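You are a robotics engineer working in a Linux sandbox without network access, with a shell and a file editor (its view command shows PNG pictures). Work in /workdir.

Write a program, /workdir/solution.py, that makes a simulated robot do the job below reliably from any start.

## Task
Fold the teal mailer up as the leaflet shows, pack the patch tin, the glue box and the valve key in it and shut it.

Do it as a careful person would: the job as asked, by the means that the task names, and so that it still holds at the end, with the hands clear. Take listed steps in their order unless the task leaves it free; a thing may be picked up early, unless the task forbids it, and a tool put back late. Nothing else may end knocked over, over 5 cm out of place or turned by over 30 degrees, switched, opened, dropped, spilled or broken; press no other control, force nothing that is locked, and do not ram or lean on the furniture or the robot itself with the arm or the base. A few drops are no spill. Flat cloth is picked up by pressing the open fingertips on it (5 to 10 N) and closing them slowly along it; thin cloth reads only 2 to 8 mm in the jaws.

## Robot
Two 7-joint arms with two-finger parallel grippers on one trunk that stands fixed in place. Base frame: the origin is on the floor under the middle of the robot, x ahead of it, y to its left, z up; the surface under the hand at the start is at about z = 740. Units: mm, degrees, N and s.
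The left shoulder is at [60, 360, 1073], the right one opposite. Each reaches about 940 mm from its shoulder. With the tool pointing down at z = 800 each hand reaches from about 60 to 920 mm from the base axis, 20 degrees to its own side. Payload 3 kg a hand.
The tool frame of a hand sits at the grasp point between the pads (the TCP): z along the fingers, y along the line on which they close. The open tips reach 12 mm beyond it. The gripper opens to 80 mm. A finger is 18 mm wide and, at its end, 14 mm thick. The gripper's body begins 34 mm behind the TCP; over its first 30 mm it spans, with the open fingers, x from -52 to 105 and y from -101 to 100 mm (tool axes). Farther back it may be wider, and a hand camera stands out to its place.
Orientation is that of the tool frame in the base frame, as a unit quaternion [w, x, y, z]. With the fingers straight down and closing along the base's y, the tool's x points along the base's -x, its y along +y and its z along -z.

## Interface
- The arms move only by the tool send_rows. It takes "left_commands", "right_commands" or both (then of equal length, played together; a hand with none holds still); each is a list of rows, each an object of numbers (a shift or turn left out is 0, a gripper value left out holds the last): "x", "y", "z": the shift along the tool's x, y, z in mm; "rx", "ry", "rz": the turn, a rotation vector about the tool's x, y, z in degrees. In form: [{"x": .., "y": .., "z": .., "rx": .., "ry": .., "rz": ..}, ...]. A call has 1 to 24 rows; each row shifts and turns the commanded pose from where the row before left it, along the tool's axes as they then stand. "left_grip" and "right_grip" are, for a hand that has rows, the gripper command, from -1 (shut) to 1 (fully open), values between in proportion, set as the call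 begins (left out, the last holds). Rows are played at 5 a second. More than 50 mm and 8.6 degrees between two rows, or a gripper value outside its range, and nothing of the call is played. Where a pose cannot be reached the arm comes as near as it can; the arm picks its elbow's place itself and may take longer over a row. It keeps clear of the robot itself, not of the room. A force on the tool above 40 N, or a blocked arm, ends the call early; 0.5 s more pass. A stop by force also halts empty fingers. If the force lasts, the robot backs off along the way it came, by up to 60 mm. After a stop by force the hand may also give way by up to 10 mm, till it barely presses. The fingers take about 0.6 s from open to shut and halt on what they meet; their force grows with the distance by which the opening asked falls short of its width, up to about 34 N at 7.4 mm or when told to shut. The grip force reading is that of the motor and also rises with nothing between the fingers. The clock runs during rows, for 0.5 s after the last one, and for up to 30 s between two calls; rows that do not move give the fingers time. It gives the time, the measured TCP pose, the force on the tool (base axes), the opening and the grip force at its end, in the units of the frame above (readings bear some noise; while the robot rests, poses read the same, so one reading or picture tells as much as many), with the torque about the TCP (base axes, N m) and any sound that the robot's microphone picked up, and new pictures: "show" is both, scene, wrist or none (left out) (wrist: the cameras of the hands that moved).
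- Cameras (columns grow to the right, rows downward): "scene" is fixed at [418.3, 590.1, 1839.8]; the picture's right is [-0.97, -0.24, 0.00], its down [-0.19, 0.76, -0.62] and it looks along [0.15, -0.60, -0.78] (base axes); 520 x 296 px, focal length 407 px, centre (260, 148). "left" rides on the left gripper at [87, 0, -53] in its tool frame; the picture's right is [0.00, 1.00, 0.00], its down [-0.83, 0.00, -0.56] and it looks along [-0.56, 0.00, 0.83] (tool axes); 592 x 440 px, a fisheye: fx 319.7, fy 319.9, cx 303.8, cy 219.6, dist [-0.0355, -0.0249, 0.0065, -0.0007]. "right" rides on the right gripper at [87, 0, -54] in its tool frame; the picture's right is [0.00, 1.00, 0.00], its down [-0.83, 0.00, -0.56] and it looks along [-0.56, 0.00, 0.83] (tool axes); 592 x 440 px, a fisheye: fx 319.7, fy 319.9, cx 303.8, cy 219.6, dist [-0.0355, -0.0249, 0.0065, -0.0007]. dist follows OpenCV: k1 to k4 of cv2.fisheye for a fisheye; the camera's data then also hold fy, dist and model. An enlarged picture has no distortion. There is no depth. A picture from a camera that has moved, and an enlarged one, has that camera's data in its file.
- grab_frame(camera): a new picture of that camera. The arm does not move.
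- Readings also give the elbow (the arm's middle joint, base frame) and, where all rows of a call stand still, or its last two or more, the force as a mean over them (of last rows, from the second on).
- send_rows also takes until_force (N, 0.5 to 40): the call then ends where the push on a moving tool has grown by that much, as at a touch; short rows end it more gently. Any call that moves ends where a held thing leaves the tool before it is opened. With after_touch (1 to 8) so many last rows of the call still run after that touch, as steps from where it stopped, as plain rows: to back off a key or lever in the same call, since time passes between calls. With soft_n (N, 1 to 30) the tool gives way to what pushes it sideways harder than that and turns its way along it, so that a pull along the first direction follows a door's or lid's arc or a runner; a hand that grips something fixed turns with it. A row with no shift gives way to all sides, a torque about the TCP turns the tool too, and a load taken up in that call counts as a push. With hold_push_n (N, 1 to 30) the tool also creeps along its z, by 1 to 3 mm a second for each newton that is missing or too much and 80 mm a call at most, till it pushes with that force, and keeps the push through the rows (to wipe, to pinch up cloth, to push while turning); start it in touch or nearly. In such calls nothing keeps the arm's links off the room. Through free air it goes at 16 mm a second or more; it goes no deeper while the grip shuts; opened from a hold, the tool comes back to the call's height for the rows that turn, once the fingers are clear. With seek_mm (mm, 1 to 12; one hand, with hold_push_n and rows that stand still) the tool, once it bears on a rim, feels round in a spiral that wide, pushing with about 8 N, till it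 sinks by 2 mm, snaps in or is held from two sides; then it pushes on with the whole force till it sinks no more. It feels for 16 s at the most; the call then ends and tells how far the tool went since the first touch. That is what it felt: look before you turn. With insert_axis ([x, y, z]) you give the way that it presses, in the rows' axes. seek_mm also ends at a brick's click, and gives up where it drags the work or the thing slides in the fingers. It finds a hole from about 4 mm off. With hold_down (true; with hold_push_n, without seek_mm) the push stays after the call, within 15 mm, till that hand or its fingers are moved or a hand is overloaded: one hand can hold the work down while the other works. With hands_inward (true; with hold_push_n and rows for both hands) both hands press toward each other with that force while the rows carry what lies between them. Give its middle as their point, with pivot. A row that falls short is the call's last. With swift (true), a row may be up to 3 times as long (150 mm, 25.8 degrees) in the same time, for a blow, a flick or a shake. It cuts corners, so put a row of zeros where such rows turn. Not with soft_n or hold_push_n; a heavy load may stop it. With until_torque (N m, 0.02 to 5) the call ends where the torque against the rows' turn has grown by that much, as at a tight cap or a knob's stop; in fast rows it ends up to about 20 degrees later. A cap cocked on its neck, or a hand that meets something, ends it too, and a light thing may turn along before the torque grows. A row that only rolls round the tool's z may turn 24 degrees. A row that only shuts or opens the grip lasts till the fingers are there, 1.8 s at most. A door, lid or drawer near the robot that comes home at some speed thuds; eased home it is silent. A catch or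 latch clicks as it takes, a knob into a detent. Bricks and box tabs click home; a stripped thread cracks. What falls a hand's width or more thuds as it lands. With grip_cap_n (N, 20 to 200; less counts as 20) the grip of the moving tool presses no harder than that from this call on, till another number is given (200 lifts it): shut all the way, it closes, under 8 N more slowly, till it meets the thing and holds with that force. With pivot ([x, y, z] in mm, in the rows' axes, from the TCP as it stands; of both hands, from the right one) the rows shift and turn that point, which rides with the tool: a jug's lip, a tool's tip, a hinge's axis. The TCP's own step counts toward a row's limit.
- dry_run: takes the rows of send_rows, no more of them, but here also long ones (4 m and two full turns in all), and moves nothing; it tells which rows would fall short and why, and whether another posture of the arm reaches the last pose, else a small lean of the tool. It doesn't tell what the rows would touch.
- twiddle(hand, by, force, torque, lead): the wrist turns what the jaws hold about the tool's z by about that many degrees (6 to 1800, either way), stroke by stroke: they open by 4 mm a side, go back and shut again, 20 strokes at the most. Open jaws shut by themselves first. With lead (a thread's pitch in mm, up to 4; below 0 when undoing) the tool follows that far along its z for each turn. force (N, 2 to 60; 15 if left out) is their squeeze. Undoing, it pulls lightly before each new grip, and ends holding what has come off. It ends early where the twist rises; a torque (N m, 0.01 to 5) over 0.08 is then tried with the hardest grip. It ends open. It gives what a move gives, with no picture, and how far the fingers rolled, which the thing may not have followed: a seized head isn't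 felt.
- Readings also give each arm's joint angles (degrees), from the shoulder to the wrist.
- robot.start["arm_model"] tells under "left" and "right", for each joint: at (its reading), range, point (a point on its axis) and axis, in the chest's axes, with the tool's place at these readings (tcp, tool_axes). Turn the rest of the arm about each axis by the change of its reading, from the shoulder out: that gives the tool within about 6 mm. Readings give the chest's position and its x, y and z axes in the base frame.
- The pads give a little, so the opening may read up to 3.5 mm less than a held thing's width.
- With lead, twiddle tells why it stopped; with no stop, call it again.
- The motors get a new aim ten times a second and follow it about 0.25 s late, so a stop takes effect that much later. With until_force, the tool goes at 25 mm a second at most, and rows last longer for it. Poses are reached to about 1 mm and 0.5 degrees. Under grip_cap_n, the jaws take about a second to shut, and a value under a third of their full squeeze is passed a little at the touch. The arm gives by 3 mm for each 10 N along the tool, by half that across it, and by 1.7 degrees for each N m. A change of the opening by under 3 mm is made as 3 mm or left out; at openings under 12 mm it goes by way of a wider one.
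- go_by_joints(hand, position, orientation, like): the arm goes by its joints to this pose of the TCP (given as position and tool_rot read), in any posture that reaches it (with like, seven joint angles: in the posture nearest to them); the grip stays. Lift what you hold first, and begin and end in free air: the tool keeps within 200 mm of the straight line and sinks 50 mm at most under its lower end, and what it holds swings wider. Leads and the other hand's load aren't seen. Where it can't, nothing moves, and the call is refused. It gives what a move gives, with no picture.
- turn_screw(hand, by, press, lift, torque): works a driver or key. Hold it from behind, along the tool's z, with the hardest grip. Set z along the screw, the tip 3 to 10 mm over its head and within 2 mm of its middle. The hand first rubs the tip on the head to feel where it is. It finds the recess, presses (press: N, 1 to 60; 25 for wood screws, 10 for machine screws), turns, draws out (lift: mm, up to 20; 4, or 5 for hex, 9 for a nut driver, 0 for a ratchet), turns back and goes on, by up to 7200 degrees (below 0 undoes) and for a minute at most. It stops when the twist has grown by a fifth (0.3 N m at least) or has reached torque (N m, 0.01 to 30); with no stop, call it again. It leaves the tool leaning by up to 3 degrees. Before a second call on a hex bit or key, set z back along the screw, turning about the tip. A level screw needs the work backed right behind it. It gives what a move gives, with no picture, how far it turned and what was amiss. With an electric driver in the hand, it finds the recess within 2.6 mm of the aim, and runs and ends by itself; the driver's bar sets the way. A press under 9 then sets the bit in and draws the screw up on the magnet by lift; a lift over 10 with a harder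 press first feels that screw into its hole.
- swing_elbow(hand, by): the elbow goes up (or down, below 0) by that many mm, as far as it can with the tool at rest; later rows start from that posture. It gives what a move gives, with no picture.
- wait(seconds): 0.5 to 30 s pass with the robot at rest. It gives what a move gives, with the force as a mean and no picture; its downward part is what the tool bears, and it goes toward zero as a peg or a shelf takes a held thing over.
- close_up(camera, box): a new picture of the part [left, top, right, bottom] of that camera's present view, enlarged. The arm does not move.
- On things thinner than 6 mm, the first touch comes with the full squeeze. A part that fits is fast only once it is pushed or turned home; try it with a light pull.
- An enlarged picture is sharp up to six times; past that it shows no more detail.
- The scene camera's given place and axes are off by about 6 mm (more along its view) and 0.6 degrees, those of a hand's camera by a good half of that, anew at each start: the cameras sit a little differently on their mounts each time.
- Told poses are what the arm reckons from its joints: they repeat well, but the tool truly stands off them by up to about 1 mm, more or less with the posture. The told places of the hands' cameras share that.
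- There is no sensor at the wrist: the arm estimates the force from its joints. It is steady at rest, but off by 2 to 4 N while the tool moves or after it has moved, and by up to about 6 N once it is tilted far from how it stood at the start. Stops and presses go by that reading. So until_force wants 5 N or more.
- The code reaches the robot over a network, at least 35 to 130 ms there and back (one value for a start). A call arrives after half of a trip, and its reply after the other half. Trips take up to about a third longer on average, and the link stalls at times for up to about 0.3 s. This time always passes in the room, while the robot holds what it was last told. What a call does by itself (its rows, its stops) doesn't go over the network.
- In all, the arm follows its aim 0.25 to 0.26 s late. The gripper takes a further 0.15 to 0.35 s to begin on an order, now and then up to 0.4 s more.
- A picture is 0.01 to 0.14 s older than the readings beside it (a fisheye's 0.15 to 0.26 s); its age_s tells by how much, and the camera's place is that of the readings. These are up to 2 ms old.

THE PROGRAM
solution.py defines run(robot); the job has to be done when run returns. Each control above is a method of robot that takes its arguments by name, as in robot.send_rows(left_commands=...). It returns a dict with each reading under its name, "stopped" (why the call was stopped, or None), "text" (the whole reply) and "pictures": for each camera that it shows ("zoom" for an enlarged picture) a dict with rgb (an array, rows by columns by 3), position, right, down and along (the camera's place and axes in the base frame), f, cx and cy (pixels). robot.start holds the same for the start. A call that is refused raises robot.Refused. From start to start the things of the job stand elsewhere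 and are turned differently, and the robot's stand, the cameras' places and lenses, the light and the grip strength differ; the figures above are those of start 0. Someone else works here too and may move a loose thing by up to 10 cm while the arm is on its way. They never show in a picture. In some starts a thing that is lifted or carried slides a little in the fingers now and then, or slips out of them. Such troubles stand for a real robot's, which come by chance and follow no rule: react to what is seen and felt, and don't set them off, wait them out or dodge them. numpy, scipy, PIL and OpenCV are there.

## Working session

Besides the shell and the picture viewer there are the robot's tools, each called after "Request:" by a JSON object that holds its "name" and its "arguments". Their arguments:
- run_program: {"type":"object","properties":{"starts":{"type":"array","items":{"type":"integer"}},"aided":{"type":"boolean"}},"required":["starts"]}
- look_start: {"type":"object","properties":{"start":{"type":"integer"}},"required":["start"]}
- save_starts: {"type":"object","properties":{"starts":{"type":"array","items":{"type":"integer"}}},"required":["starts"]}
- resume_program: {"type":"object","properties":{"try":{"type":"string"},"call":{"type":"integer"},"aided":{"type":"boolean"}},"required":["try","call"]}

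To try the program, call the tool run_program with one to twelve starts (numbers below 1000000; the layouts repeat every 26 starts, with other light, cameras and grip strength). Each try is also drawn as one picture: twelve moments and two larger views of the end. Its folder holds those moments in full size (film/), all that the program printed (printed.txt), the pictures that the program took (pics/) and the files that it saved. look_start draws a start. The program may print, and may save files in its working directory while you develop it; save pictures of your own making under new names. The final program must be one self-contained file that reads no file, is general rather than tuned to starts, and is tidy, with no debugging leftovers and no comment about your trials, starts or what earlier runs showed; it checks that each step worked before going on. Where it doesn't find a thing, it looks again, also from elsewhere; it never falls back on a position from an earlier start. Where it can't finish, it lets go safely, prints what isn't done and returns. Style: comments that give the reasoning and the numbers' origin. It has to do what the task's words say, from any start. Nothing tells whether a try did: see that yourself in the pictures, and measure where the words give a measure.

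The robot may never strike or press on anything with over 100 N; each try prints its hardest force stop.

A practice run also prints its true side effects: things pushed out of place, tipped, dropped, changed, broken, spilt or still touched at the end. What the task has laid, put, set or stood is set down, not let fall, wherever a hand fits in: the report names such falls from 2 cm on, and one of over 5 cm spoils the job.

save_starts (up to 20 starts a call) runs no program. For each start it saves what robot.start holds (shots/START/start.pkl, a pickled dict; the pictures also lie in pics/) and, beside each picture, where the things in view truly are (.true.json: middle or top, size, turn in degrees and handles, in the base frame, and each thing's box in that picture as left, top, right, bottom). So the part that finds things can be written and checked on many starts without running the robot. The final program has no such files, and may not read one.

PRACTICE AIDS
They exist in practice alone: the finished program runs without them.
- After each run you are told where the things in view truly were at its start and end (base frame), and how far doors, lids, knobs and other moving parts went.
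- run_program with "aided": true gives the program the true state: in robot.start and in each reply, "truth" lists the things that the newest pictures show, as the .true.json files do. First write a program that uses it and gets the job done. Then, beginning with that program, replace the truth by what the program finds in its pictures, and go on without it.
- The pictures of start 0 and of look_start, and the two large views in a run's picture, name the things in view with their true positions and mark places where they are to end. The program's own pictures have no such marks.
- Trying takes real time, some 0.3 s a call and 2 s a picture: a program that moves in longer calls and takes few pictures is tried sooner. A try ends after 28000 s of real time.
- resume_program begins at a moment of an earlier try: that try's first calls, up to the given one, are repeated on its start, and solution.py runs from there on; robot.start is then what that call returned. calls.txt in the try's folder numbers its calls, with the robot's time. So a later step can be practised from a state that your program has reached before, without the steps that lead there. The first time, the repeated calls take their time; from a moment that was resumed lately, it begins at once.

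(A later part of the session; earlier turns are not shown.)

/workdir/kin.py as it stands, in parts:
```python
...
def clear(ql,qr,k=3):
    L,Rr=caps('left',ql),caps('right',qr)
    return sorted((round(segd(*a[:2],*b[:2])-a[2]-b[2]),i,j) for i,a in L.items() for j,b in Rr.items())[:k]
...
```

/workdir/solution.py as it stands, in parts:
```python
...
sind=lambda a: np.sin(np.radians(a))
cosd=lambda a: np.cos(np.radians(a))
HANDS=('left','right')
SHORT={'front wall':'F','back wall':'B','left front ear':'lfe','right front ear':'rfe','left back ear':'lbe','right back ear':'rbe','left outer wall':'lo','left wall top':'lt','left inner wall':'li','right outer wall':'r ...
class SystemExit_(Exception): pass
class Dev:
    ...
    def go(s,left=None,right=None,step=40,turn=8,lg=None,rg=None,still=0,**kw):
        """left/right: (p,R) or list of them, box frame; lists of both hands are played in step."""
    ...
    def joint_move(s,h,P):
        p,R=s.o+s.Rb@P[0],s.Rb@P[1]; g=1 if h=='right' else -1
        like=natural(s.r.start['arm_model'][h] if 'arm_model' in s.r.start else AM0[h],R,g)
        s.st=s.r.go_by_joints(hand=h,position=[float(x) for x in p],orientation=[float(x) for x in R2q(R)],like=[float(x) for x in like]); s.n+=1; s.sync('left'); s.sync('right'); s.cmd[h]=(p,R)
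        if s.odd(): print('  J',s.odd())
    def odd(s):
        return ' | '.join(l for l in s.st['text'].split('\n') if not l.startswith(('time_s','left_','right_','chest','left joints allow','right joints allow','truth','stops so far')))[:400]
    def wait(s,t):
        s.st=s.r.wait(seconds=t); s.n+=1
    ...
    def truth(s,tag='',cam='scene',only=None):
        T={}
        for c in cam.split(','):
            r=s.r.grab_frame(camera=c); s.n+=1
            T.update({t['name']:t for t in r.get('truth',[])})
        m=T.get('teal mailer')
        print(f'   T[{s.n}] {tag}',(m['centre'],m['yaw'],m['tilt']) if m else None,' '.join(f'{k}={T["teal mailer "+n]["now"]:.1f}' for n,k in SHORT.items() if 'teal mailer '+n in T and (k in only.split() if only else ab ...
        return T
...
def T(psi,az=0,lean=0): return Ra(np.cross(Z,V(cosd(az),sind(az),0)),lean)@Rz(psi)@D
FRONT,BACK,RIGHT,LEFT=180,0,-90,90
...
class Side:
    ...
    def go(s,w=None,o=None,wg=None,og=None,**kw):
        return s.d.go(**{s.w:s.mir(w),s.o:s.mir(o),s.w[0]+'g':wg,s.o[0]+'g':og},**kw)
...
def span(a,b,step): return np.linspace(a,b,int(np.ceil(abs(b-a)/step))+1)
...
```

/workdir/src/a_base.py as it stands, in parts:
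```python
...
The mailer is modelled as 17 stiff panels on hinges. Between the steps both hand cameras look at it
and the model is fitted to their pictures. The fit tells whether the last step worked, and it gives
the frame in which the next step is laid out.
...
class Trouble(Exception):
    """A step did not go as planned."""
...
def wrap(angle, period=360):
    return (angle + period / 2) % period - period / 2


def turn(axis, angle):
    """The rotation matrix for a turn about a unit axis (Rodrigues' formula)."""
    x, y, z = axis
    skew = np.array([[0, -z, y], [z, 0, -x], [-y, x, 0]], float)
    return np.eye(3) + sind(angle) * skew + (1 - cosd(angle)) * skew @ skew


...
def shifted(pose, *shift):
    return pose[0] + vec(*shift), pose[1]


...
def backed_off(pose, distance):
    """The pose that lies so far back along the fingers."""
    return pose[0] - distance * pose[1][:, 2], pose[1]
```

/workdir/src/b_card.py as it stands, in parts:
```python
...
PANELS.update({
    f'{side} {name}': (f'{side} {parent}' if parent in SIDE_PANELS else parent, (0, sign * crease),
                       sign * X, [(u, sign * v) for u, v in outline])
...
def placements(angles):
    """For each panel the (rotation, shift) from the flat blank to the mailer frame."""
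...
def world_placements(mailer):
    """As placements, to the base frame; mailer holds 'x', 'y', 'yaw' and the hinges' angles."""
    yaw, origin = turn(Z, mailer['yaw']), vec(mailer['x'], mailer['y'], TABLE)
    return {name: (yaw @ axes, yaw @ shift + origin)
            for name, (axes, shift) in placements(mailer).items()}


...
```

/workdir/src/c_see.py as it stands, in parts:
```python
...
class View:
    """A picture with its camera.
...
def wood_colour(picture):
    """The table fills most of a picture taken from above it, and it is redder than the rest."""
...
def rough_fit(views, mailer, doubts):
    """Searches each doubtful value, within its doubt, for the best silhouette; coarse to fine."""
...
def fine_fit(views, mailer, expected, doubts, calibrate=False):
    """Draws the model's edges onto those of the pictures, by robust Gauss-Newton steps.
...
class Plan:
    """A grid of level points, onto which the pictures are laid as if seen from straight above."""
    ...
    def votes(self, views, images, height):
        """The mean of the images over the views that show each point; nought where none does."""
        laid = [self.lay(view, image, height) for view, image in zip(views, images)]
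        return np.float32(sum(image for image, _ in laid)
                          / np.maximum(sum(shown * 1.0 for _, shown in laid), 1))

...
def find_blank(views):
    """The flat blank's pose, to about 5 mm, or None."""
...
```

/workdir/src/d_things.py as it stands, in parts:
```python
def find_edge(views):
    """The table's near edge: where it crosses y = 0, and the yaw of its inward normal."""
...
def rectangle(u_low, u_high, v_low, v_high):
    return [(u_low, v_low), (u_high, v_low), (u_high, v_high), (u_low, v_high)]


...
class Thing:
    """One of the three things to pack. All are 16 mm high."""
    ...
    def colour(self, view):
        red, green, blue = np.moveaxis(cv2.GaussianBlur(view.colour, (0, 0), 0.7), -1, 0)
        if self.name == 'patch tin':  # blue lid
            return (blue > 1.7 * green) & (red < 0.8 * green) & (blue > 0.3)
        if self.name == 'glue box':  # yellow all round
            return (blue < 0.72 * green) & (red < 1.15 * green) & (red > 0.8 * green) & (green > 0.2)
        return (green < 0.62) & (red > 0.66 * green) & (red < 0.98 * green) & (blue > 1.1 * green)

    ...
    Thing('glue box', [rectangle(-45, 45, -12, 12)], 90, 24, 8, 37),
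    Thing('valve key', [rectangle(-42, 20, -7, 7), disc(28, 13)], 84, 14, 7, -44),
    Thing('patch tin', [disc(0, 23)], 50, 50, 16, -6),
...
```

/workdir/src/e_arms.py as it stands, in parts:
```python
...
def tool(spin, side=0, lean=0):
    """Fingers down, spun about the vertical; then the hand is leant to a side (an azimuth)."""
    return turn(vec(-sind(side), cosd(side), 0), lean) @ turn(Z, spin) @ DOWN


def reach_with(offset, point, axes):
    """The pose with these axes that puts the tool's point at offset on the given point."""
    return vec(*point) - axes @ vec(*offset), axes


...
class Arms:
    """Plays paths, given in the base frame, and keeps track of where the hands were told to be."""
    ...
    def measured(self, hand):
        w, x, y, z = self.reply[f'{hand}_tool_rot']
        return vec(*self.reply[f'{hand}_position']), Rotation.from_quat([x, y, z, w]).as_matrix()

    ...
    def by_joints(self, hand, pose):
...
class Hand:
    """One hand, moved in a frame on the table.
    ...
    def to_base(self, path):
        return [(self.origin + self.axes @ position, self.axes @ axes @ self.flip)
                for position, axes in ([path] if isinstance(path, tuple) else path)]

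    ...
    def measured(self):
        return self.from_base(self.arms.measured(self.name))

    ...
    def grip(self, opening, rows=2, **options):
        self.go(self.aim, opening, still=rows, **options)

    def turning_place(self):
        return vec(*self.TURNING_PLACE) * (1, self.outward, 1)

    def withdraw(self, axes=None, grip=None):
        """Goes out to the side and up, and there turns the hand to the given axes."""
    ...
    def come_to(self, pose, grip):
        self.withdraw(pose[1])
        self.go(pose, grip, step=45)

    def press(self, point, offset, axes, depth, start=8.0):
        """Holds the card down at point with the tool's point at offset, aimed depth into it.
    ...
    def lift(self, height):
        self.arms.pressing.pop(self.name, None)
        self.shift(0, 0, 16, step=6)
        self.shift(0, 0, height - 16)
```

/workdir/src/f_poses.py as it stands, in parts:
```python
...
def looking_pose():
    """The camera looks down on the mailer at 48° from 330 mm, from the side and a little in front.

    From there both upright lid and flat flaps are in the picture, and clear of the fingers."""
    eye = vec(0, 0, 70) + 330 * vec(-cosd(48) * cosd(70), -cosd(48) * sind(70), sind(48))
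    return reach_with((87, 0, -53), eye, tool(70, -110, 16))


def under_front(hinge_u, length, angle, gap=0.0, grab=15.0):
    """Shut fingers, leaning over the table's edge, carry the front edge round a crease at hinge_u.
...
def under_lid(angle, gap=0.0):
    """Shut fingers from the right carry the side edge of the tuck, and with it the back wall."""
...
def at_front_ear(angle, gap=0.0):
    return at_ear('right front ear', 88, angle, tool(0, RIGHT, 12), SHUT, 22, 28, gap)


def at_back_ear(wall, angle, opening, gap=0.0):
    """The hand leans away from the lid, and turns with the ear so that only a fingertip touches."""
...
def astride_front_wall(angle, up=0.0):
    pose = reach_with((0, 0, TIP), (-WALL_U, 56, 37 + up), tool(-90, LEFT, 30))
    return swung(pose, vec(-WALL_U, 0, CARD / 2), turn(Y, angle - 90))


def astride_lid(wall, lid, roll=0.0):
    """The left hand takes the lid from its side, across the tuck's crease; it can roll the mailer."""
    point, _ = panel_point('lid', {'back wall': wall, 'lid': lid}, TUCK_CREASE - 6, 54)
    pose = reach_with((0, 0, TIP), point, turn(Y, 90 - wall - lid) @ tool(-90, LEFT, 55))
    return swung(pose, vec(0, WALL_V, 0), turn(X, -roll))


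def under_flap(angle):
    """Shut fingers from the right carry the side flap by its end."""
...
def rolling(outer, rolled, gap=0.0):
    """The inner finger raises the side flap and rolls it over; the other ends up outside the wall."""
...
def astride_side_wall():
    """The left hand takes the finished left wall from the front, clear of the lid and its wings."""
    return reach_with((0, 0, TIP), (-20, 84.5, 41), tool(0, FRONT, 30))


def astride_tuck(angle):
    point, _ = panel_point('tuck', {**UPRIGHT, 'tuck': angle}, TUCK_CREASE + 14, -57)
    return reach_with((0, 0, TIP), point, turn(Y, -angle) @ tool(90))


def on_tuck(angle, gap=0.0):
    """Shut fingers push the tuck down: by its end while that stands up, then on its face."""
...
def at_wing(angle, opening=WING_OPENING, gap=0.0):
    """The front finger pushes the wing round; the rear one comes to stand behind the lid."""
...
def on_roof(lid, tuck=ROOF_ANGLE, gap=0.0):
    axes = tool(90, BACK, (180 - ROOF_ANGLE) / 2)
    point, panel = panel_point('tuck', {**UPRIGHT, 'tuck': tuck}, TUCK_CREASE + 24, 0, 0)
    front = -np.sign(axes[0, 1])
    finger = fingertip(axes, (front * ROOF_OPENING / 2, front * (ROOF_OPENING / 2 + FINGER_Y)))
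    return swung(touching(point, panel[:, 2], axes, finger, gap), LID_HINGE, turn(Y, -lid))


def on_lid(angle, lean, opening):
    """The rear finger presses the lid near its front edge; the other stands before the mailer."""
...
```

```bash
cd /workdir/src; cat > g_job.py <<'E'
# ---------------------------------------------------------------------------------------------
# The job
# ---------------------------------------------------------------------------------------------

BASE = {'x': 0.0, 'y': 0.0, 'yaw': 0.0}  # the base frame, raised to the table top


def other(side):
    return HANDS[side == 'left']


def set_after(angle, share):
    """Folded card springs back: it keeps a share, about 0.55, of any bend beyond the first 10°."""
    return share * (angle - 10)


class Job:
    def __init__(self, robot):
        self.robot, self.arms = robot, Arms(robot)
        self.mounts = {camera: np.zeros(6) for camera in (*HANDS, 'scene')}
        self.woods = {}
        self.mailer = self.edge = None
        self.doubts = {}  # the hinges that were moved since the last look, and how far to search
        self.places = {}  # of the things on the table
        self.surveyed = []
        self.share = 0.55

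    def hand(self, name, frame=None):
        return Hand(self.arms, name, frame or self.mailer)

    def pair(self, side):
        """The working hand, which is that of this side, and the holding hand."""
        return [Hand(self.arms, name, self.mailer, side == 'left') for name in (side, other(side))]

    # ----- Looking

    def view(self, camera):
        picture = self.robot.grab_frame(camera=camera)['pictures'][camera]
        try:
            self.woods[camera] = wood_colour(picture)
        except Trouble:
            if camera not in self.woods:
                raise
        return View(camera, picture, self.mounts[camera], self.woods[camera])

    def overview(self, x):
        """Pictures of the table from high up, with the cameras this far ahead."""
        left, right = (Hand(self.arms, name, BASE, name == 'left') for name in HANDS)
        for hand in (left, right):
            hand.go((vec(*hand.aim[0][:2], max(hand.aim[0][2], 260)), hand.aim[1]), 80)
            self.arms.by_joints(hand.name, hand.to_base((vec(x, -330, 300), tool(90)))[0])
        views = []
        for y in (-480, -170):
            pose = vec(x, y, 300), tool(90)
            left.go(pose, beside=(right, pose), still=2)
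            views += [self.view(name) for name in HANDS]
        pose = vec(x, -330, 300), tool(90)
        left.go(pose, beside=(right, pose))
        return views

    def survey(self):
        """Finds the blank, the table's edge and the things; the blank then calibrates the cameras."""
        for x in (560, 640, 480):
            self.surveyed += self.overview(x)
            self.mailer, self.edge = find_blank(self.surveyed), find_edge(self.surveyed)
            if self.mailer and self.edge:
                break
        else:
            raise Trouble('the blank or the edge of the table is not to be seen')
        # Seen with the hand spun different ways, a camera's offset parts from the blank's place.
        views = list(self.surveyed)
        middle = world_placements(self.mailer)['floor']
        over = {**BASE, **dict(zip('xy', middle[0] @ vec(75, 0, 0) + middle[1]))}
        for name in HANDS:
            hand = Hand(self.arms, name, over, name == 'left')
            for pose in (vec(-50, 0, 220), tool(0)), (vec(-40, 0, 200), tool(180, FRONT, 30)):
                hand.withdraw(pose[1])
                hand.go(pose, still=2)
                views.append(self.view(name))
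            hand.withdraw(looking_pose()[1])
        self.calibrate(views)
        for thing in THINGS:
            self.find(thing, self.surveyed)

    def calibrate(self, views):
        for _ in range(2):
            self.mailer, found = fine_fit(views, self.mailer, self.mailer,
                                          {'x': 20, 'y': 20, 'yaw': 10}, calibrate=True)
        if found < 0.6:
            raise Trouble('the blank is not the shape expected')

    def pictures_of_mailer(self, names):
        hands = [Hand(self.arms, name, self.mailer, name == 'left') for name in names]
        pose = looking_pose()
        for hand in hands:
            hand.withdraw(pose[1], 80)
        first, second = hands[0], hands[-1]
        first.go(pose, 80, beside=(second, pose), step=45, still=2)
        views = [self.view(name) for name in names]
        pose = first.turning_place(), pose[1]
        first.go(pose, beside=(second, pose), step=45)
        return views

    def expect(self, angles, doubt=30):
        """Notes where hinges should come to rest, for the next look to start from."""
        self.mailer = {**self.mailer, **angles}
        self.doubts.update(dict.fromkeys(angles, doubt))

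    def look(self, names=HANDS):
        """Fits the model anew: the mailer's place, and above all the hinges that were moved."""
        self.fit(self.pictures_of_mailer(names))
        self.doubts = {}

    def fit(self, views):
        place = {'x': 24, 'y': 24, 'yaw': 12}
        rough = rough_fit(views, self.mailer, {**place, **self.doubts})
        # Hinges that no step touched still creep and sag by a degree or two.
        doubts = {**dict.fromkeys(PANELS, 1.5), 'floor': 0.3, **place, **self.doubts}
        self.mailer, found = fine_fit(views, rough, self.mailer, doubts)
        return found

    def find(self, thing, views):
        """Searches the pictures for the thing anywhere on the table within reach."""
        place = thing.find(views, (self.edge[0] - 20, self.edge[0] + 420), (-650, 550))
        self.places[thing.name] = place
        return place

    # ----- Steps, tried again while a look shows that they didn't work

    def ensure(self, what, done, step, *args, tries=3):
        for _ in range(tries):
            if done():
                return
            try:
                step(*args)
            except Trouble as trouble:
                print(f'{what}: {trouble}')
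                self.let_go()
            self.look()
        if not done():
            raise Trouble(f'could not {what}')

    def let_go(self):
        """Opens the hands a little and draws them back along their fingers."""
        self.arms.pressing, self.arms.carrying = {}, False
        for name in HANDS:
            hand = self.hand(name, BASE)
            if hand.aim[0][2] < 200:
                try:
                    hand.grip(min(hand.opening + 22, 80), grip_cap_n=200)
                    hand.go(backed_off(hand.aim, 80), step=20, retries=2)
                except Trouble as trouble:
                    print(f'{name} hand: {trouble}')

    def on_table(self, depth):
        """The frame that lies square to the table's edge, so far behind it, before the robot."""
        x, yaw = self.edge
        return {'x': x + depth / cosd(yaw), 'y': 0.0, 'yaw': -yaw}

    def lies_at(self, goal, slack):
        return (abs(self.mailer['x'] - goal['x']) < slack and abs(self.mailer['y'] - goal['y']) < 20
                and abs(wrap(self.mailer['yaw'] - goal['yaw'])) < 4.5)

    def slide(self, goal):
        """Presses the open fingers on the floor panel and drags it; card slips, so they overshoot."""
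        hand = self.hand('left')
        shift = 1.1 * vec(goal['x'] - self.mailer['x'], goal['y'] - self.mailer['y'], 0) @ hand.axes
        spin = np.clip(1.5 * wrap(goal['yaw'] - self.mailer['yaw']), -70, 70)
        walls_up = self.mailer['front wall'] > 30
        spot, start = vec(-8 * walls_up, 0, CARD), tool(0 if walls_up else -spin / 2)
        hand.come_to((spot + vec(0, 0, 110), start), 80)
        hand.press(spot, (0, 0, TIP), start, 6, start=17 if self.mailer['floor'] > 3 else 6)
        position = hand.aim[0]
        self.arms.pressing.clear()
        self.mailer = {**self.mailer, **goal, 'floor': 0.0}
        self.doubts.update(x=np.linalg.norm(shift) + 20, y=np.linalg.norm(shift) + 20, yaw=abs(spin) + 10)
        hand.go((position + shift, turn(Z, spin) @ start), step=6, swing=3, still=1, retries=3)
        hand.go((hand.measured[0] + 8 * Z, hand.aim[1]), step=4)
        hand.lift(110)

    def crease_lid_up(self):
        """Flat card gives a finger no purchase, except where it overhangs the table.

        So the back wall is held down and the floor lifted by the overhanging front. The crease keeps
        some 14°, which later lifts the lid's edge off the table."""
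        work, hold = self.pair('right')
        holding, start = tool(-180, BACK, 8), under_front(WALL_U, 160, 0, 10)
        work.come_to((vec(-190, -150, 120), start[1]), 0)
        hold.come_to((vec(80, 0, 110), holding), 80)
        hold.press((85, 0, CARD), (FINGER_X, 0, TIP), holding, 9)
        self.expect({'floor': 14, 'back wall': 14}, 16)
        work.go([shifted(start, -30, 0, 60), shifted(start, -30, 0, 0)])
        work.go(start, step=10)
        work.go([under_front(WALL_U, 160, angle) for angle in range(0, 43, 3)], still=1)
        work.go([under_front(WALL_U, 160, angle) for angle in range(42, 5, -3)])
        work.shift(-40, 0, 0)
        work.shift(0, 0, 100)
        hold.lift(100)

    def fold_front_wall(self):
        """Bends it as far as it goes, 160°, and holds it there: the crease sets further with time."""
        work, hold = self.pair('right')

        def under(angle, gap=0.0):
            return under_front(-WALL_U, 57, angle, gap, np.interp(angle, (100, 140), (15, 3)))

        holding, begin = tool(-180, BACK, 11), max(self.mailer['front wall'] - 15, 0)
        work.come_to((vec(-190, -150, 120), under(0)[1]), 0)
        hold.come_to((vec(22, 22, 110), holding), 80)
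        hold.press((22, 22, CARD), (FINGER_X, 0, TIP), holding, 9, start=14)
        self.expect({'front wall': 88}, 40)
        self.expect({f'{side} front ear': -35 for side in HANDS})  # the table brushes them outward
        work.go([shifted(under(begin, 10), -30, 0, 60), shifted(under(begin, 10), -30, 0, 0)])
        work.go(under(begin, 10), step=10)
        work.go([under(angle) for angle in [*span(begin, 132, 8), *range(135, 163, 3)]], still=2)
        self.arms.wait(8)
        work.go([under(angle) for angle in range(156, 60, -8)])
        work.shift(-30, 0, 0)
        work.shift(0, -60, 100)
        hold.lift(110)

    def fold_back_wall(self):
        """Half way with the floor held down; then, with that hand moved out to the flap, to 145°."""
        work, hold = self.pair('right')
        wall, on_flap = self.mailer['back wall'], tool(-90, LEFT, 12)
        start = under_lid(wall, 10)
        work.come_to((vec(start[0][0], -210, max(130, start[0][2])), start[1]), 0)
        self.expect({'back wall': 67, 'floor': 0}, 40)
        self.expect({'lid': 4}, 10)
        if wall < 28:
            hold.come_to((vec(-8, 0, 110), tool(0)), 80)
            hold.press((-8, 0, CARD), (0, 0, TIP), tool(0), 7, start=17)
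            work.go(shifted(start, 0, -45, 0))
            work.go(start, step=15)
            work.go([under_lid(angle) for angle in [*span(wall + 5, 80, 5), *range(75, 29, -5)]])
            hold.lift(110)
            wall = 30
        else:
            work.go(shifted(start, 0, -45, 0))
            work.go(start, step=15)
        hold.come_to((vec(0, 195, 110), on_flap), 70)
        hold.press((0, 197, CARD), (FINGER_X, 0, TIP), on_flap, 9)
        work.go([under_lid(angle) for angle in span(wall + 5, 145, 5)], still=1)
        work.go([under_lid(angle) for angle in range(140, 54, -5)])
        work.shift(0, -90, 0)
        hold.lift(110)

    def fold_ears(self, side):
        """Bends both ears of a side in, far enough for them to stay."""
        work, hold = self.pair(side)
        front, back = self.mailer['front wall'], self.mailer['back wall']
        front_ear, back_ear = self.mailer[f'{side} front ear'], self.mailer[f'{side} back ear']
        # The front ear swings just over the floor, so its wall has to be held upright.
        hold.come_to(shifted(astride_front_wall(front), -10, 20, 70), 40)
        hold.go([astride_front_wall(front, 35), astride_front_wall(front)], step=15)
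        self.pinch(hold, CARD)
        hold.go(astride_front_wall(88, -1), swing=4, still=1)
        self.expect({f'{side} front ear': 88, f'{side} back ear': 77}, 40)

        if back_ear < 35:  # half way first, to make room for the hand at the front ear
            start = at_back_ear(back, 0, 50, 12)
            work.come_to(shifted(start, 0, -45, 70), 50)
            work.go([shifted(start, 0, -45, 0), start], step=20)
            work.go([at_back_ear(back, angle, 50) for angle in [*range(0, 101, 10), *range(90, 29, -10)]])
            work.shift(0, -45, 0)
            work.shift(0, 0, 90)

        start = at_front_ear(front_ear, 12)
        work.come_to(shifted(start, -5, -30, 80), 0)
        work.go([shifted(start, 0, 0, 60), start], step=25)
        work.go([at_front_ear(angle) for angle in span(front_ear, 180, 10)], still=1)
        work.go([at_front_ear(angle) for angle in range(170, 79, -10)])
        work.shift(0, -15, 0)
        work.shift(0, -40, 70)

        start = at_back_ear(back, 48, 0, 8)
        work.go(shifted(start, 0, -45, 70))
        work.go([shifted(start, 5, -35, 0), start], step=20)
        work.go([at_back_ear(back, angle, 0) for angle in [*range(50, 151, 10), *range(140, 69, -10)]])
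        work.shift(0, -30, 0)
        work.shift(-10, -40, 90)

        hold.go(astride_front_wall(front, -1), swing=4)
        hold.grip(40)
        hold.go(astride_front_wall(front, 45), step=20)
        hold.shift(0, 40, 50)

    @staticmethod
    def pinch(hand, thickness):
        hand.grip(0, 4)
        if not thickness - 2 < hand.opening < thickness + 2.5:
            raise Trouble(f'the {hand.name} hand holds {hand.opening} mm, not {thickness} mm')

    def fold_side_wall(self, side):
        """Raises the side flap and rolls it over the ears until its tab clicks into the floor.

        The other hand holds the lid. That keeps the back wall upright, so that its ear is low enough
        for the flap to pass, and it rolls the mailer to lift the flat flap off the table."""
        _, hold = self.pair(side)
        back, lid = self.mailer['back wall'], self.mailer['lid']
        hold.come_to(backed_off(astride_lid(back, lid), 70), 60)
        hold.go(astride_lid(back, lid), step=15)
        self.pinch(hold, CARD)
        self.expect({'back wall': 89}, 20)
        hold.go([astride_lid(angle, lid) for angle in span(back, 89, 3)], still=1)
        if self.mailer[f'{side} outer wall'] < 20:
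            self.raise_flap(side, lid)
            self.look([side])
        self.roll_flap(side)
        hold.grip(60)
        hold.go(backed_off(hold.aim, 80), step=25)

    def raise_flap(self, side, lid):
        work, hold = self.pair(side)
        start = reach_with((FINGER_X, 0, TIP), (-42, -185, 32), under_flap(0)[1])
        work.come_to(shifted(start, 0, -60, 80), 0)
        self.expect({f'{side} outer wall': 34})
        hold.go([astride_lid(89, lid, roll) for roll in span(0, 11, 1.5)], still=1)
        work.go(shifted(start, 0, -50, 0))
        work.go(start, step=15)
        work.go(under_flap(25), beside=(hold, astride_lid(89, lid)), step=6, still=1)
        work.go([under_flap(angle) for angle in [*range(30, 81, 5), *range(75, 29, -5)]])
        work.shift(0, -60, 0)
        work.shift(0, 0, 80)

    def roll_flap(self, side):
        work, _ = self.pair(side)
        outer = min(self.mailer[f'{side} outer wall'], 80)
        start = rolling(outer, 0, 10)
        work.come_to(shifted(start, 0, -30, 70), ROLL_OPENING)
        work.go([shifted(start, 0, -30, 0), start], step=20)
        self.expect({f'{side} {name}': angle for name, angle in (
            ('outer wall', 89.5), ('wall top', 82), ('inner wall', 97))}, 50)
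        self.expect({f'{side} front ear': 89.5, f'{side} back ear': 89.5, 'front wall': 89.5}, 2)
        work.go([rolling(angle, 0) for angle in span(outer, 90, 5)]
                + [rolling(91, rolled) for rolled in range(10, 151, 10)], still=1)
        clamp = reach_with((0, 0, TIP), (-8, -85, 24), tool(0))
        work.go(clamp, 24, step=3, still=1)
        work.grip(0, 4)
        # Leaning the clamped wall inward levers its tab down into the slot.
        work.go([(clamp[0] - 0.15 * lean * Z, turn(X, -lean) @ clamp[1]) for lean in range(2, 23, 2)],
                still=1)
        work.grip(36, 3)
        work.go(clamp, swing=5)
        work.shift(0, 0, 90)

    def side_is_done(self, side):
        outer, top, inner = (self.mailer[f'{side} {name}']
                             for name in ('outer wall', 'wall top', 'inner wall'))
        return outer > 84 and top + inner > 165

    def hold_side_wall(self, hold):
        hold.come_to(backed_off(astride_side_wall(), 75), 34)
        hold.go(astride_side_wall(), step=20)
        self.pinch(hold, 9.5)

    @staticmethod
    def leave_side_wall(hold):
        hold.grip(34)
        hold.go(backed_off(hold.aim, 75), step=25)
        hold.shift(0, 140, 20)

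    def fold_tuck(self):
        """Turns it in the fingers to 70°, so that it stays slanted, and then pushes it down."""
        work, hold = self.pair('right')
        tuck = self.mailer['tuck']
        self.hold_side_wall(hold)
        self.expect({'tuck': set_after(138, self.share)}, 40)
        if tuck < 25:
            work.come_to(shifted(astride_tuck(0), 0, -100, 70), 40)
            work.go(shifted(astride_tuck(0), 0, 0, 60))
            work.go(astride_tuck(0), step=20)
            self.pinch(work, CARD)
            tuck = set_after(69, self.share)
            work.go([astride_tuck(angle) for angle in [*range(5, 71, 5), *span(65, tuck, 5)]])
            work.grip(30)
            work.go(backed_off(work.aim, 60), step=20)
        else:
            work.come_to(shifted(on_tuck(tuck, 40), 0, -100, 0), 30)
        work.go(on_tuck(tuck, 25), 0)
        work.go(on_tuck(tuck, 3), step=15)
        work.go([on_tuck(angle) for angle in span(tuck, 144, 6)], still=2)
        work.go([on_tuck(angle) for angle in range(134, 63, -10)])
        work.shift(0, 0, 40)
        self.leave_side_wall(hold)

    def fold_wing(self, side):
        """A wing finds its own way into the box only if it rests at 86° or more."""
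        work, hold = self.pair(side)
        angle = np.clip(10 + 88 / self.share, 150, 172)  # at 172° it lies on the lid
        opening = CARD + WING_LEVER * sind(angle)
        self.hold_side_wall(hold)
        start = at_wing(0, gap=12)
        work.come_to(shifted(start, 0, -70, 30), WING_OPENING)
        work.go([shifted(start, 0, -60, 0), start], step=20)
        self.expect({f'{side} wing': 94}, 40)
        work.go([at_wing(angle) for angle in range(0, 141, 10)], still=1)
        work.go(at_wing(angle, opening), opening, step=5, still=3)
        self.arms.wait(15)
        work.go(at_wing(140), WING_OPENING, step=5, still=2)
        work.go([at_wing(angle) for angle in range(130, 69, -10)])
        work.shift(0, -60, 0)
        self.leave_side_wall(hold)

    def shut_lid(self):
        """Carries lid and tuck down together until the tuck is inside; then presses the lid home."""
        work, _ = self.pair('right')
        lid, tuck = self.mailer['lid'], self.mailer['tuck']
        start = on_roof(lid, tuck, 8)
        work.come_to(shifted(start, 0, -100, 60), ROOF_OPENING)
        work.go([shifted(start, 0, 0, 40), start], step=20)
        self.expect({'lid': 91, 'tuck': 88}, 60)
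        work.go([on_roof(lid, angle) for angle in span(tuck, ROOF_ANGLE, 5)], still=1)
        work.go([on_roof(angle) for angle in span(lid, 70, 3)], still=1, retries=0)
        work.go([on_lid(70, lean, ROOF_OPENING) for lean in (34, 28, 21, 14)])
        work.go(on_lid(70, 10, 40), 40, step=2, still=2)
        work.go([on_lid(angle, np.interp(angle, (72, 90), (10, -8)), 40) for angle in range(72, 95, 2)],
                still=2, retries=0)
        work.shift(0, 0, 60)

    # ----- The things

    def take(self, thing):
        """Picks the thing off the table; gives the hand, whose frame is centred on the thing."""
        for _ in range(5):
            place = self.places.get(thing.name) or self.search(thing)
            name = HANDS[int(place[1] < self.mailer['y'])]
            hand, grasp = self.grasp_for(name, thing, place)
            hand.go(shifted(grasp, 0, 0, 130), thing.width + 30, step=45, still=2)
            for _ in range(3):
                # It may have been moved meanwhile, so the hand goes down only on a fresh look.
                seen = thing.find([self.view(name)], *[(mid - 140, mid + 140) for mid in place[:2]])
                self.places[thing.name] = seen
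                if seen is None:
                    break
                settled, place = np.hypot(*np.subtract(seen, place)[:2]) < 8, seen
                hand, grasp = self.grasp_for(name, thing, place, hand)
                hand.go(shifted(grasp, 0, 0, 130), still=0 if settled else 2)
                if settled:
                    break
            if seen is None:
                continue
            hand.go(shifted(grasp, 0, 0, 20))
            if hand.go(grasp, step=5, still=1, until_force=10):
                hand.grip(0, 6, grip_cap_n=20)  # the glue box is a light carton
                if abs(hand.opening + 1 - thing.width) < 5:
                    self.arms.carrying = True
                    return hand
                hand.grip(thing.width + 30, 3, grip_cap_n=200)
            hand.shift(0, 0, 130)
        raise Trouble(f'could not pick up the {thing.name}')

    def grasp_for(self, name, thing, place, hand=None):
        """The hand leans to the robot by 10°, which keeps its back off the open lid later on."""
        sign = 1 if name == 'right' else -1
        middle = sign * 30 if hand is None else np.degrees(np.arctan2(*hand.axes[1::-1, 0]))
        yaw = middle + wrap(place[2] - middle, 180) if thing.length > thing.width else 0
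        fresh = hand is None
        hand = self.hand(name, {'x': place[0], 'y': place[1], 'yaw': yaw})
        grasp = reach_with((0, 0, TIP), (0, 0, 6), tool(0, FRONT, 10))
        if fresh:
            self.hand(name).withdraw(turn(Z, yaw - self.mailer['yaw']) @ grasp[1])
        return hand, grasp

    def search(self, thing):
        for x in (560, 640, 480):
            self.surveyed = self.overview(x)
            if self.find(thing, self.surveyed):
                return self.places[thing.name]
        raise Trouble(f'the {thing.name} is not to be seen')

    def release(self, hand, thing):
        self.arms.carrying = False
        hand.grip(hand.opening + 8, 3, grip_cap_n=200)
        hand.shift(0, 0, 30, step=10)
        hand.shift(0, 0, 100)

    def busy_area(self, plan, goals):
        """Where the blank will slide and the hands will pass lower than the things' tops."""
        busy = np.zeros(plan.points.shape[:2], np.uint8)

        def mark(frame, polygon):
            corners = np.array(polygon, float) @ turn(Z, frame['yaw'])[:2, :2].T + (frame['x'], frame['y'])
            cv2.fillPoly(busy, [np.int32((corners - plan.points[0, 0])[:, ::-1] / plan.cell)], 1)

        for part in np.linspace(0, 1.15, 12):
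            frame = {key: self.mailer[key] + part * (goals[0][key] - self.mailer[key]) for key in BASE}
            for panel in PANELS.values():
                mark(frame, panel[3])
        mark(goals[0], rectangle(150, 260, -190, 0))  # the hand under the lid
        mark(goals[0], rectangle(-60, 60, 0, 240))  # the hand on the left flap
        mark(goals[1], rectangle(-110, 110, -330, 330))  # the hands at the ears and the side flaps
        return busy

    def clear_the_way(self, goals):
        """Sets aside each thing that lies where the folding needs room."""
        plan = Plan((self.edge[0] - 50, 850), (-650, 550), 5)
        room = cv2.distanceTransform(1 - self.busy_area(plan, goals), cv2.DIST_L2, 5) * plan.cell
        bare = plan.votes(self.surveyed, [view.wood for view in self.surveyed], 0) > 0.4
        bare = np.pad(cv2.medianBlur(np.uint8(bare), 3)[1:-1, 1:-1], 1)
        elbow_room = cv2.distanceTransform(bare, cv2.DIST_L2, 5) * plan.cell
        for thing in THINGS:
            place = self.places.get(thing.name) or self.search(thing)
            distance = np.linalg.norm(plan.points - place[:2], axis=-1)
            if room.flat[np.argmin(distance)] > thing.length / 2 + 15:
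                continue
            free = (room > thing.length / 2 + 30) & (elbow_room > thing.length / 2 + 25)
            for name, near in self.places.items():
                if near and name != thing.name:
                    free &= np.linalg.norm(plan.points - near[:2], axis=-1) > 115
            if not free.any():
                raise Trouble(f'there is no room to set the {thing.name} aside')
            spot = plan.points.reshape(-1, 2)[np.argmin(np.where(free, distance, np.inf))]
            self.carry(thing, self.set_aside, spot)

    def carry(self, thing, put, *args):
        """Takes the thing and puts it; if it gets away, finds it and begins again."""
        for _ in range(4):
            hand = self.take(thing)
            try:
                return put(hand, thing, *args)
            except Trouble as trouble:
                print(f'{thing.name}: {trouble}')
                self.let_go()
                self.places[thing.name] = None
        raise Trouble(f'could not carry the {thing.name}')

    def set_aside(self, hand, thing, spot):
        """Carries it just high enough to clear the other things."""
        grasp, shift = hand.aim, (vec(*spot, TABLE) - hand.origin) @ hand.axes
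        hand.go([shifted(grasp, 0, 0, 24), shifted(grasp, *(shift + 24 * Z))], step=25)
        hand.go(shifted(grasp, *shift), step=5, still=1, until_force=8)
        self.release(hand, thing)
        self.places[thing.name] = (*spot, self.places[thing.name][2])

    def put_in(self, hand, thing):
        """The hand's body is longer than the box is wide, so the fingertips stay 21 mm up."""
        grasp, over = hand.aim, self.hand(hand.name)
        slot = shifted(grasp, 2, thing.slot, 15)
        hand.shift(0, 0, 30, step=15)
        hand.shift(0, 0, 60)
        v = over.outward * 190
        over.go([(vec(-10, v, over.aim[0][2]), slot[1]), shifted(slot, 0, 0, 70)], step=25, swing=6)
        over.go(shifted(slot, 0, 0, 50), step=20)
        over.go(slot, step=5, still=1, until_force=8)
        self.release(over, thing)

    # ----- All of it, in the leaflet's order

    def do(self):
        def rests(name, least):
            return lambda: self.mailer[name] > least

        self.survey()
        # 70 mm behind the edge the front wall overhangs by 38 mm. Once the front and back walls are
        # up, the mailer goes further in, to where the arms have room for their leaning poses.
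        at_edge, further_in = self.on_table(70), self.on_table(max(100, 520 - self.edge[0]))
        self.clear_the_way((at_edge, further_in))
        self.look()
        self.ensure('slide the blank to the edge', lambda: self.lies_at(at_edge, 6), self.slide, at_edge,
                    tries=7)
        self.ensure('lift the lid off the table', rests('back wall', 9), self.crease_lid_up)
        self.ensure('fold the front wall', rests('front wall', 79), self.fold_front_wall)
        self.share = self.mailer['front wall'] / 158
        self.ensure('fold the back wall', rests('back wall', 55), self.fold_back_wall)
        self.ensure('slide the mailer in', lambda: self.lies_at(further_in, 15), self.slide, further_in,
                    tries=5)
        for side in ('right', 'left'):
            self.ensure(f'fold the {side} ears',
                        lambda: min(self.mailer[f'{side} {end} ear'] for end in ('front', 'back')) > 58,
                        self.fold_ears, side)
        for side in HANDS:
            self.ensure(f'fold the {side} wall', lambda: self.side_is_done(side), self.fold_side_wall, side)
        for thing in THINGS:
            self.carry(thing, self.put_in)
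            self.look()
        self.ensure('fold the tuck', rests('tuck', 55), self.fold_tuck)
        for side in ('right', 'left'):
            self.ensure(f'fold the {side} wing', rests(f'{side} wing', 85), self.fold_wing, side)
        self.ensure('shut the lid', rests('lid', 86), self.shut_lid)


def run(robot):
    job = Job(robot)
    try:
        job.do()
    except (Trouble, robot.Refused) as trouble:
        print(f'Not done: {trouble}')
        job.let_go()
    else:
        print('The mailer is folded, packed and shut.')
E
cat > z_aid.py <<'E'


# ===== dev only
import pickle, traceback, copy, time
np.set_printoptions(precision=1, suppress=True, linewidth=200)
SH = {'floor': 'tip', 'front wall': 'F', 'back wall': 'B', 'lid': 'lid', 'tuck': 'tuck'}
SH.update({f'{s} {n}': s[0] + k for s in HANDS for n, k in (('front ear', 'fe'), ('back ear', 'be'), ('wing', 'w'), ('outer wall', 'o'), ('wall top', 't'), ('inner wall', 'i'))})
TN = {n: 'teal mailer ' + {'tuck': 'tuck flap'}.get(n, n.replace(' wing', ' lid wing')) for n in PANELS}
class Spy:
    def __init__(s, r): s.r = r; s.start = r.start; s.Refused = r.Refused; s.n = 0; s.T = {}; s.last = r.start
    def __getattr__(s, k):
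        def f(**kw):
            s.n += 1; o = getattr(s.r, k)(**kw); s.last = o
            if k == 'grab_frame': s.T.update({t['name']: t for t in o.get('truth', [])})
            odd = ' | '.join(l for l in o['text'].split('\n') if l and not l.startswith(('time_s', 'left_', 'right_', 'chest', 'left joints allow', 'right joints allow', 'truth', 'stops so far')))
            if odd and k != 'grab_frame':
                fr = [x for x in traceback.extract_stack() if x.name not in ('f', 'play', 'go', 'shift', 'grip', 'by_joints', 'wrapped')]
                odd = odd.replace('; the commanded pose is now the measured one', '').replace(' (the readings are from after the stop)', '').replace('the force on the tool ', '').replace(', approached as far as the arm can', '')
                print(f'  ! {s.n} {fr[-1].name}:{fr[-1].lineno} {odd[:170]}')
            return o
        return f
def true_state(T, prior):
    m = T.get('teal mailer')
    if not m: return None
    A = {n: T[TN[n]]['now'] for n in PANELS if TN[n] in T}; A['floor'] = float(m['tilt']) if m['tilt'] > 1.5 and A.get('back wall', 0) < 25 else 0.
    full = {**prior, **A}; P = placements(full); a = [P['floor'][0] @ vec(0, 0, 1.5) + P['floor'][1]]; b = [m['centre']]
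    for n in ('front wall', 'back wall', 'left outer wall', 'right outer wall'):
        if TN[n] in T: a.append(P[n][0] @ vec(*PANELS[n][1], 1.5) + P[n][1]); b.append(T[TN[n]]['pivot'])
    a = np.array(a)[:, :2]; b = np.array(b)[:, :2]; da = a - a.mean(0); db = b - b.mean(0); y0 = m['yaw'] + 90
    yaw = np.degrees(np.arctan2((da[:, 0] * db[:, 1] - da[:, 1] * db[:, 0]).sum() + 8000 * sind(y0), (da * db).sum() + 8000 * cosd(y0)))
    c = b.mean(0) - turn(Z, yaw)[:2, :2] @ a.mean(0)
    return {'x': c[0], 'y': c[1], 'yaw': yaw, **A}
USE_TRUTH = False
STOP_AFTER = None
LOOKS = []
_fit, _pics, _cal, _view = Job.fit, Job.pictures_of_mailer, Job.calibrate, Job.view
def raw(views): return [(v.camera, {k: x for k, x in v.picture.items() if k != 'rgb'}, cv2.imencode('.png', v.picture['rgb'])[1], v.mount.copy()) for v in views]
def dump(): pickle.dump(LOOKS, open('looks.pkl', 'wb'))
def report(job, tr, tag, shown):
    m = job.mailer
    if tr is None:
        print(f"  L{len(LOOKS) - 1} n{job.robot.n} {tag} ({m['x']:.0f},{m['y']:.0f},{m['yaw']:.0f})", ' '.join(f'{SH[n]}={m[n]:.0f}' for n in shown if n in SH)); return
    print(f"  L{len(LOOKS) - 1} n{job.robot.n} {tag} ({tr['x']:.0f},{tr['y']:.0f},{tr['yaw']:.0f}) err", vec(*[m[k] - tr[k] for k in BASE]), ' '.join(f'{SH[n]}={tr[n]:.0f}({m[n] - tr[n]:+.0f})' for n in PANELS if n in tr and (n in shown or abs(m[n] - tr[n]) > 5)))
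def pics(job, names): job.robot.T = {}; return _pics(job, names)
def fit(job, views):
    prior = dict(job.mailer); found = _fit(job, views); tr = true_state(job.robot.T, prior)
    LOOKS.append(dict(kind='look', views=raw(views), prior=prior, doubts=dict(job.doubts), truth=tr, T=dict(job.robot.T), est=dict(job.mailer), n=job.robot.n, places=dict(job.places), edge=job.edge, share=job.share)); dump()
    report(job, tr, f'q{found:.2f}', job.doubts)
    if USE_TRUTH and tr: job.mailer = {**prior, **tr}
    return found
def cal(job, views):
    _cal(job, views); tr = true_state(job.robot.T, job.mailer)
    LOOKS.append(dict(kind='cal', views=raw(views), truth=tr, T=dict(job.robot.T), est=dict(job.mailer), edge=job.edge)); dump()
    report(job, tr, f'edge {job.edge[0]},{job.edge[1]} {job.mounts["left"]} {job.mounts["right"]}', ())
Job.fit, Job.pictures_of_mailer, Job.calibrate = fit, pics, cal
_find = Thing.find
def find(s, views, *a, **k):
    o = _find(s, views, *a, **k); t = SPY.T.get(s.name)
    LOOKS.append(dict(kind='thing', name=s.name, views=raw(views) if len(views) == 1 else None, truth=t, est=o, args=(a, k)))
    print(f'  L{len(LOOKS) - 1} {s.name}', None if o is None else vec(*o), '' if not (t and o) else f"err {vec(o[0] - t['centre'][0], o[1] - t['centre'][1], wrap(o[2] - t['yaw'], 180) * (s.length > s.width))}"); return o
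Thing.find = find
def announce(name):
    f = getattr(Job, name)
    def wrapped(job, *a, **k):
        print(f"@ {name} {' '.join(x if isinstance(x, str) else x.name for x in a if isinstance(x, (str, Thing)))} n{job.robot.n} {job.arms.reply['time_s']:.0f}s")
        o = f(job, *a, **k)
        if name == STOP_AFTER: job.look(); raise SystemExit
        return o
    setattr(Job, name, wrapped)
for n in 'slide crease_lid_up fold_front_wall fold_back_wall fold_ears fold_side_wall roll_flap fold_tuck fold_wing shut_lid take set_aside put_in'.split(): announce(n)
_run = run
def run(robot):
    global SPY
    SPY = Spy(robot)
    try: (main if 'main' in globals() else _run)(SPY)
    except SystemExit: pass
    except Exception: traceback.print_exc(file=__import__('sys').stdout)
    dump()
    print('END', {n: (t['centre'], t['yaw'], t['tilt']) for n, t in SPY.T.items() if n in ('patch tin', 'glue box', 'valve key')})
E
cd ..; cat > b.sh <<'E'
#!/bin/bash
# b.sh            -> final build;  b.sh 'python lines' -> dev build
cd /workdir; cat src/[a-g]_*.py > solution.py
if [ $# -gt 0 ]; then cat src/z_aid.py >> solution.py; printf '%s\n' "$@" >> solution.py; fi
python -c "import ast;ast.parse(open('solution.py').read())"
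E
chmod +x b.sh; ./b.sh 'USE_TRUTH=True'
```

```text
(no output)
```

Request:
{"name": "run_program", "arguments": {"starts": [15], "aided": true}}

```text
start 15: the program ran to its end; ended at 310 s after 154 calls; force stops 0; side effects: none; picture: runs/060_start15/film.png
truly, at the start (base frame, mm): teal mailer middle [571.0, 50.0, 742.0], turned -90.0 degrees; patch tin middle [810.0, 338.0, 748.0], turned 35.0 degrees; teal mailer inside top [575.0, 50.0, 743.0], turned -90.0 degrees; glue box middle [575.0, -290.0, 748.0], turned 49.0 degrees; valve key middle [660.0, -222.0, 748.0], turned -101.0 degrees; teal mailer left inner wall middle [573.0, 232.0, 742.0], turned to -0.0 degrees (shut 90.0, open 0.0); teal mailer left wall top middle [573.0, 200.0, 742.0], turned to -0.0 degrees (shut 90.0, open 0.0); teal mailer left outer wall middle [572.0, 168.0, 742.0], turned to 0.0 degrees (shut 90.0, open 0.0); teal mailer left back ear middle [651.0, 157.0, 741.0], turned to 0.0 degrees (shut 90.0, open 0.0); teal mailer right inner wall middle [570.0, -131.0, 742.0], turned to -0.0 degrees (shut 90.0, open 0.0); teal mailer left front ear middle [493.0, 159.0, 742.0], turned to 0.0 degrees (shut 90.0, open 0.0); teal mailer right wall top middle [570.0, -99.0, 742.0], turned to -0.0 degrees (shut 90.0, open 0.0); teal mailer left lid wing middle [732.0, 147.0, 741.0], turned to 0.0 degrees (shut 90.0, open 0.0); teal mailer right outer wall middle [570.0, -67.0, 742.0], turned to 0.0 degrees (shut 90.0, open 0.0); teal mailer right front ear middle [491.0, -56.0, 742.0], turned to 0.0 degrees (shut 90.0, open 0.0); teal mailer right back ear middle [649.0, -58.0, 741.0], turned to -0.0 degrees (shut 90.0, open 0.0)
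truly, at the end (base frame, mm): teal mailer middle [606.0, 15.0, 753.0], turned -81.0 degrees; patch tin middle [810.0, 338.0, 748.0], turned 35.0 degrees; teal mailer inside top [610.0, 16.0, 753.0], turned -81.0 degrees; glue box middle [574.0, -415.0, 748.0], turned 49.0 degrees; valve key middle [668.0, -225.0, 748.0], turned -114.0 degrees; teal mailer left inner wall middle [576.0, 194.0, 753.0], turned to -0.0 degrees (shut 90.0, open 0.0); teal mailer right inner wall middle [635.0, -164.0, 753.0], turned to -0.0 degrees (shut 90.0, open 0.0); teal mailer right front ear middle [566.0, -100.0, 790.0], turned to 0.0 degrees (shut 90.0, open 0.0); teal mailer left front ear middle [531.0, 112.0, 790.0], turned to 0.0 degrees (shut 90.0, open 0.0); teal mailer left wall top middle [581.0, 163.0, 753.0], turned to -0.0 degrees (shut 90.0, open 0.0); teal mailer right wall top middle [630.0, -133.0, 753.0], turned to -0.0 degrees (shut 90.0, open 0.0); teal mailer left outer wall middle [587.0, 131.0, 753.0], turned to 0.2 degrees (shut 90.0, open 0.0); teal mailer right outer wall middle [625.0, -101.0, 753.0], turned to 0.2 degrees (shut 90.0, open 0.0); teal mailer left back ear middle [665.0, 134.0, 742.0], turned to 0.0 degrees (shut 90.0, open 0.0); teal mailer right back ear middle [700.0, -78.0, 742.0], turned to 0.0 degrees (shut 90.0, open 0.0); teal mailer front wall middle [548.0, 6.0, 791.0], turned to 61.2 degrees (shut 90.0, open 0.0)
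truly, parts that move: teal mailer left inner wall turns from 90 (shut) to 0 (open) degrees: -0 at the start, -0 to -0 on the way, -0 at the end; teal mailer left wall top turns from 90 (shut) to 0 (open) degrees: -0 at the start, -0 to -0 on the way, -0 at the end; teal mailer left outer wall turns from 90 (shut) to 0 (open) degrees: 0 at the start, 0 to 1.1 on the way, 0.2 at the end; teal mailer left back ear turns from 90 (shut) to 0 (open) degrees: 0 at the start, 0 to 0 on the way, 0 at the end; teal mailer right inner wall turns from 90 (shut) to 0 (open) degrees: -0 at the start, -0 to -0 on the way, -0 at the end; teal mailer left front ear turns from 90 (shut) to 0 (open) degrees: 0 at the start, 0 to 0 on the way, 0 at the end; teal mailer right wall top turns from 90 (shut) to 0 (open) degrees: -0 at the start, -0 to -0 on the way, -0 at the end; teal mailer left lid wing turns from 90 (shut) to 0 (open) degrees: 0 at the start, 0 to 0 on the way, 0 at the end
  L0 n31 edge 448,0.0 [ 1.4 -0.6  0.9  0.1  0.3 -0.2] [ 1.6 -3.  -1.1  0.1 -0.4 -0.3] (571,50,-0) err [ 0.7 -0.4 -0.2] 
  L1 glue box [ 577.2 -290.    52.9] err [2.2 0.  3.9]
  L2 valve key [ 679.6 -607.2  174.9] err [  19.6 -385.2  -84.1]
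  L3 patch tin [809.3 337.2   0. ] err [-0.7 -0.8 -0. ]
@ take glue box n31 60s
  L4 glue box [ 578.3 -284.9   48.7] err [ 3.3  5.1 -0.3]
@ set_aside glue box n39 74s
  L5 n52 q0.97 (571,50,-0) err [ 0.4 -0.3 -0.2] 
@ slide  n52 92s
  L6 n68 q0.98 (524,12,1) err [ 0.3 -0.5 -0.1] 
@ crease_lid_up  n68 123s
  L7 n90 q0.97 (524,11,1) err [-0.2 -0.6 -0.1] tip=14(+1)
@ fold_front_wall  n90 171s
  ! 99 fold_front_wall:1174 right hand out of reach: row 17 (row 17: the arm would meet the other arm; short by 7.0 mm and 0.0 degrees)
fold the front wall: a pose is out of reach
  L8 n111 q0.65 (550,10,3) err [-0.2 -0.1  0.2] F=58(+12) lfe=0(-36) rfe=0(-11)
@ fold_front_wall  n111 218s
  ! 120 fold_front_wall:1174 right hand out of reach: row 11 (row 11: the arm would meet the other arm; short by 3.0 mm and 0.0 degrees)
fold the front wall: a pose is out of reach
  L9 n132 q0.78 (582,13,6) err [-0.3 -0.3 -0.2] F=61(+84) lfe=0(-35) rfe=0(-25)
@ fold_front_wall  n132 264s
  ! 142 fold_front_wall:1174 stopped in row 10 (left hand): the arm was blocked (hand on something outside)
fold the front wall: stopped in row 10 (left hand): the arm was blocked (hand on something outside); the commanded pose is now the measured one
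  L10 n154 q0.95 (605,15,9) err [-0.3 -0.2  0.1] F=61(+0) lfe=0(+0) rfe=0(+1)
Not done: could not fold the front wall
END {'patch tin': ([810.0, 338.0, 748.0], 35.0, 0), 'glue box': ([574.0, -415.0, 748.0], 49.0, 0), 'valve key': ([668.0, -225.0, 748.0], -114.0, 0)}
```

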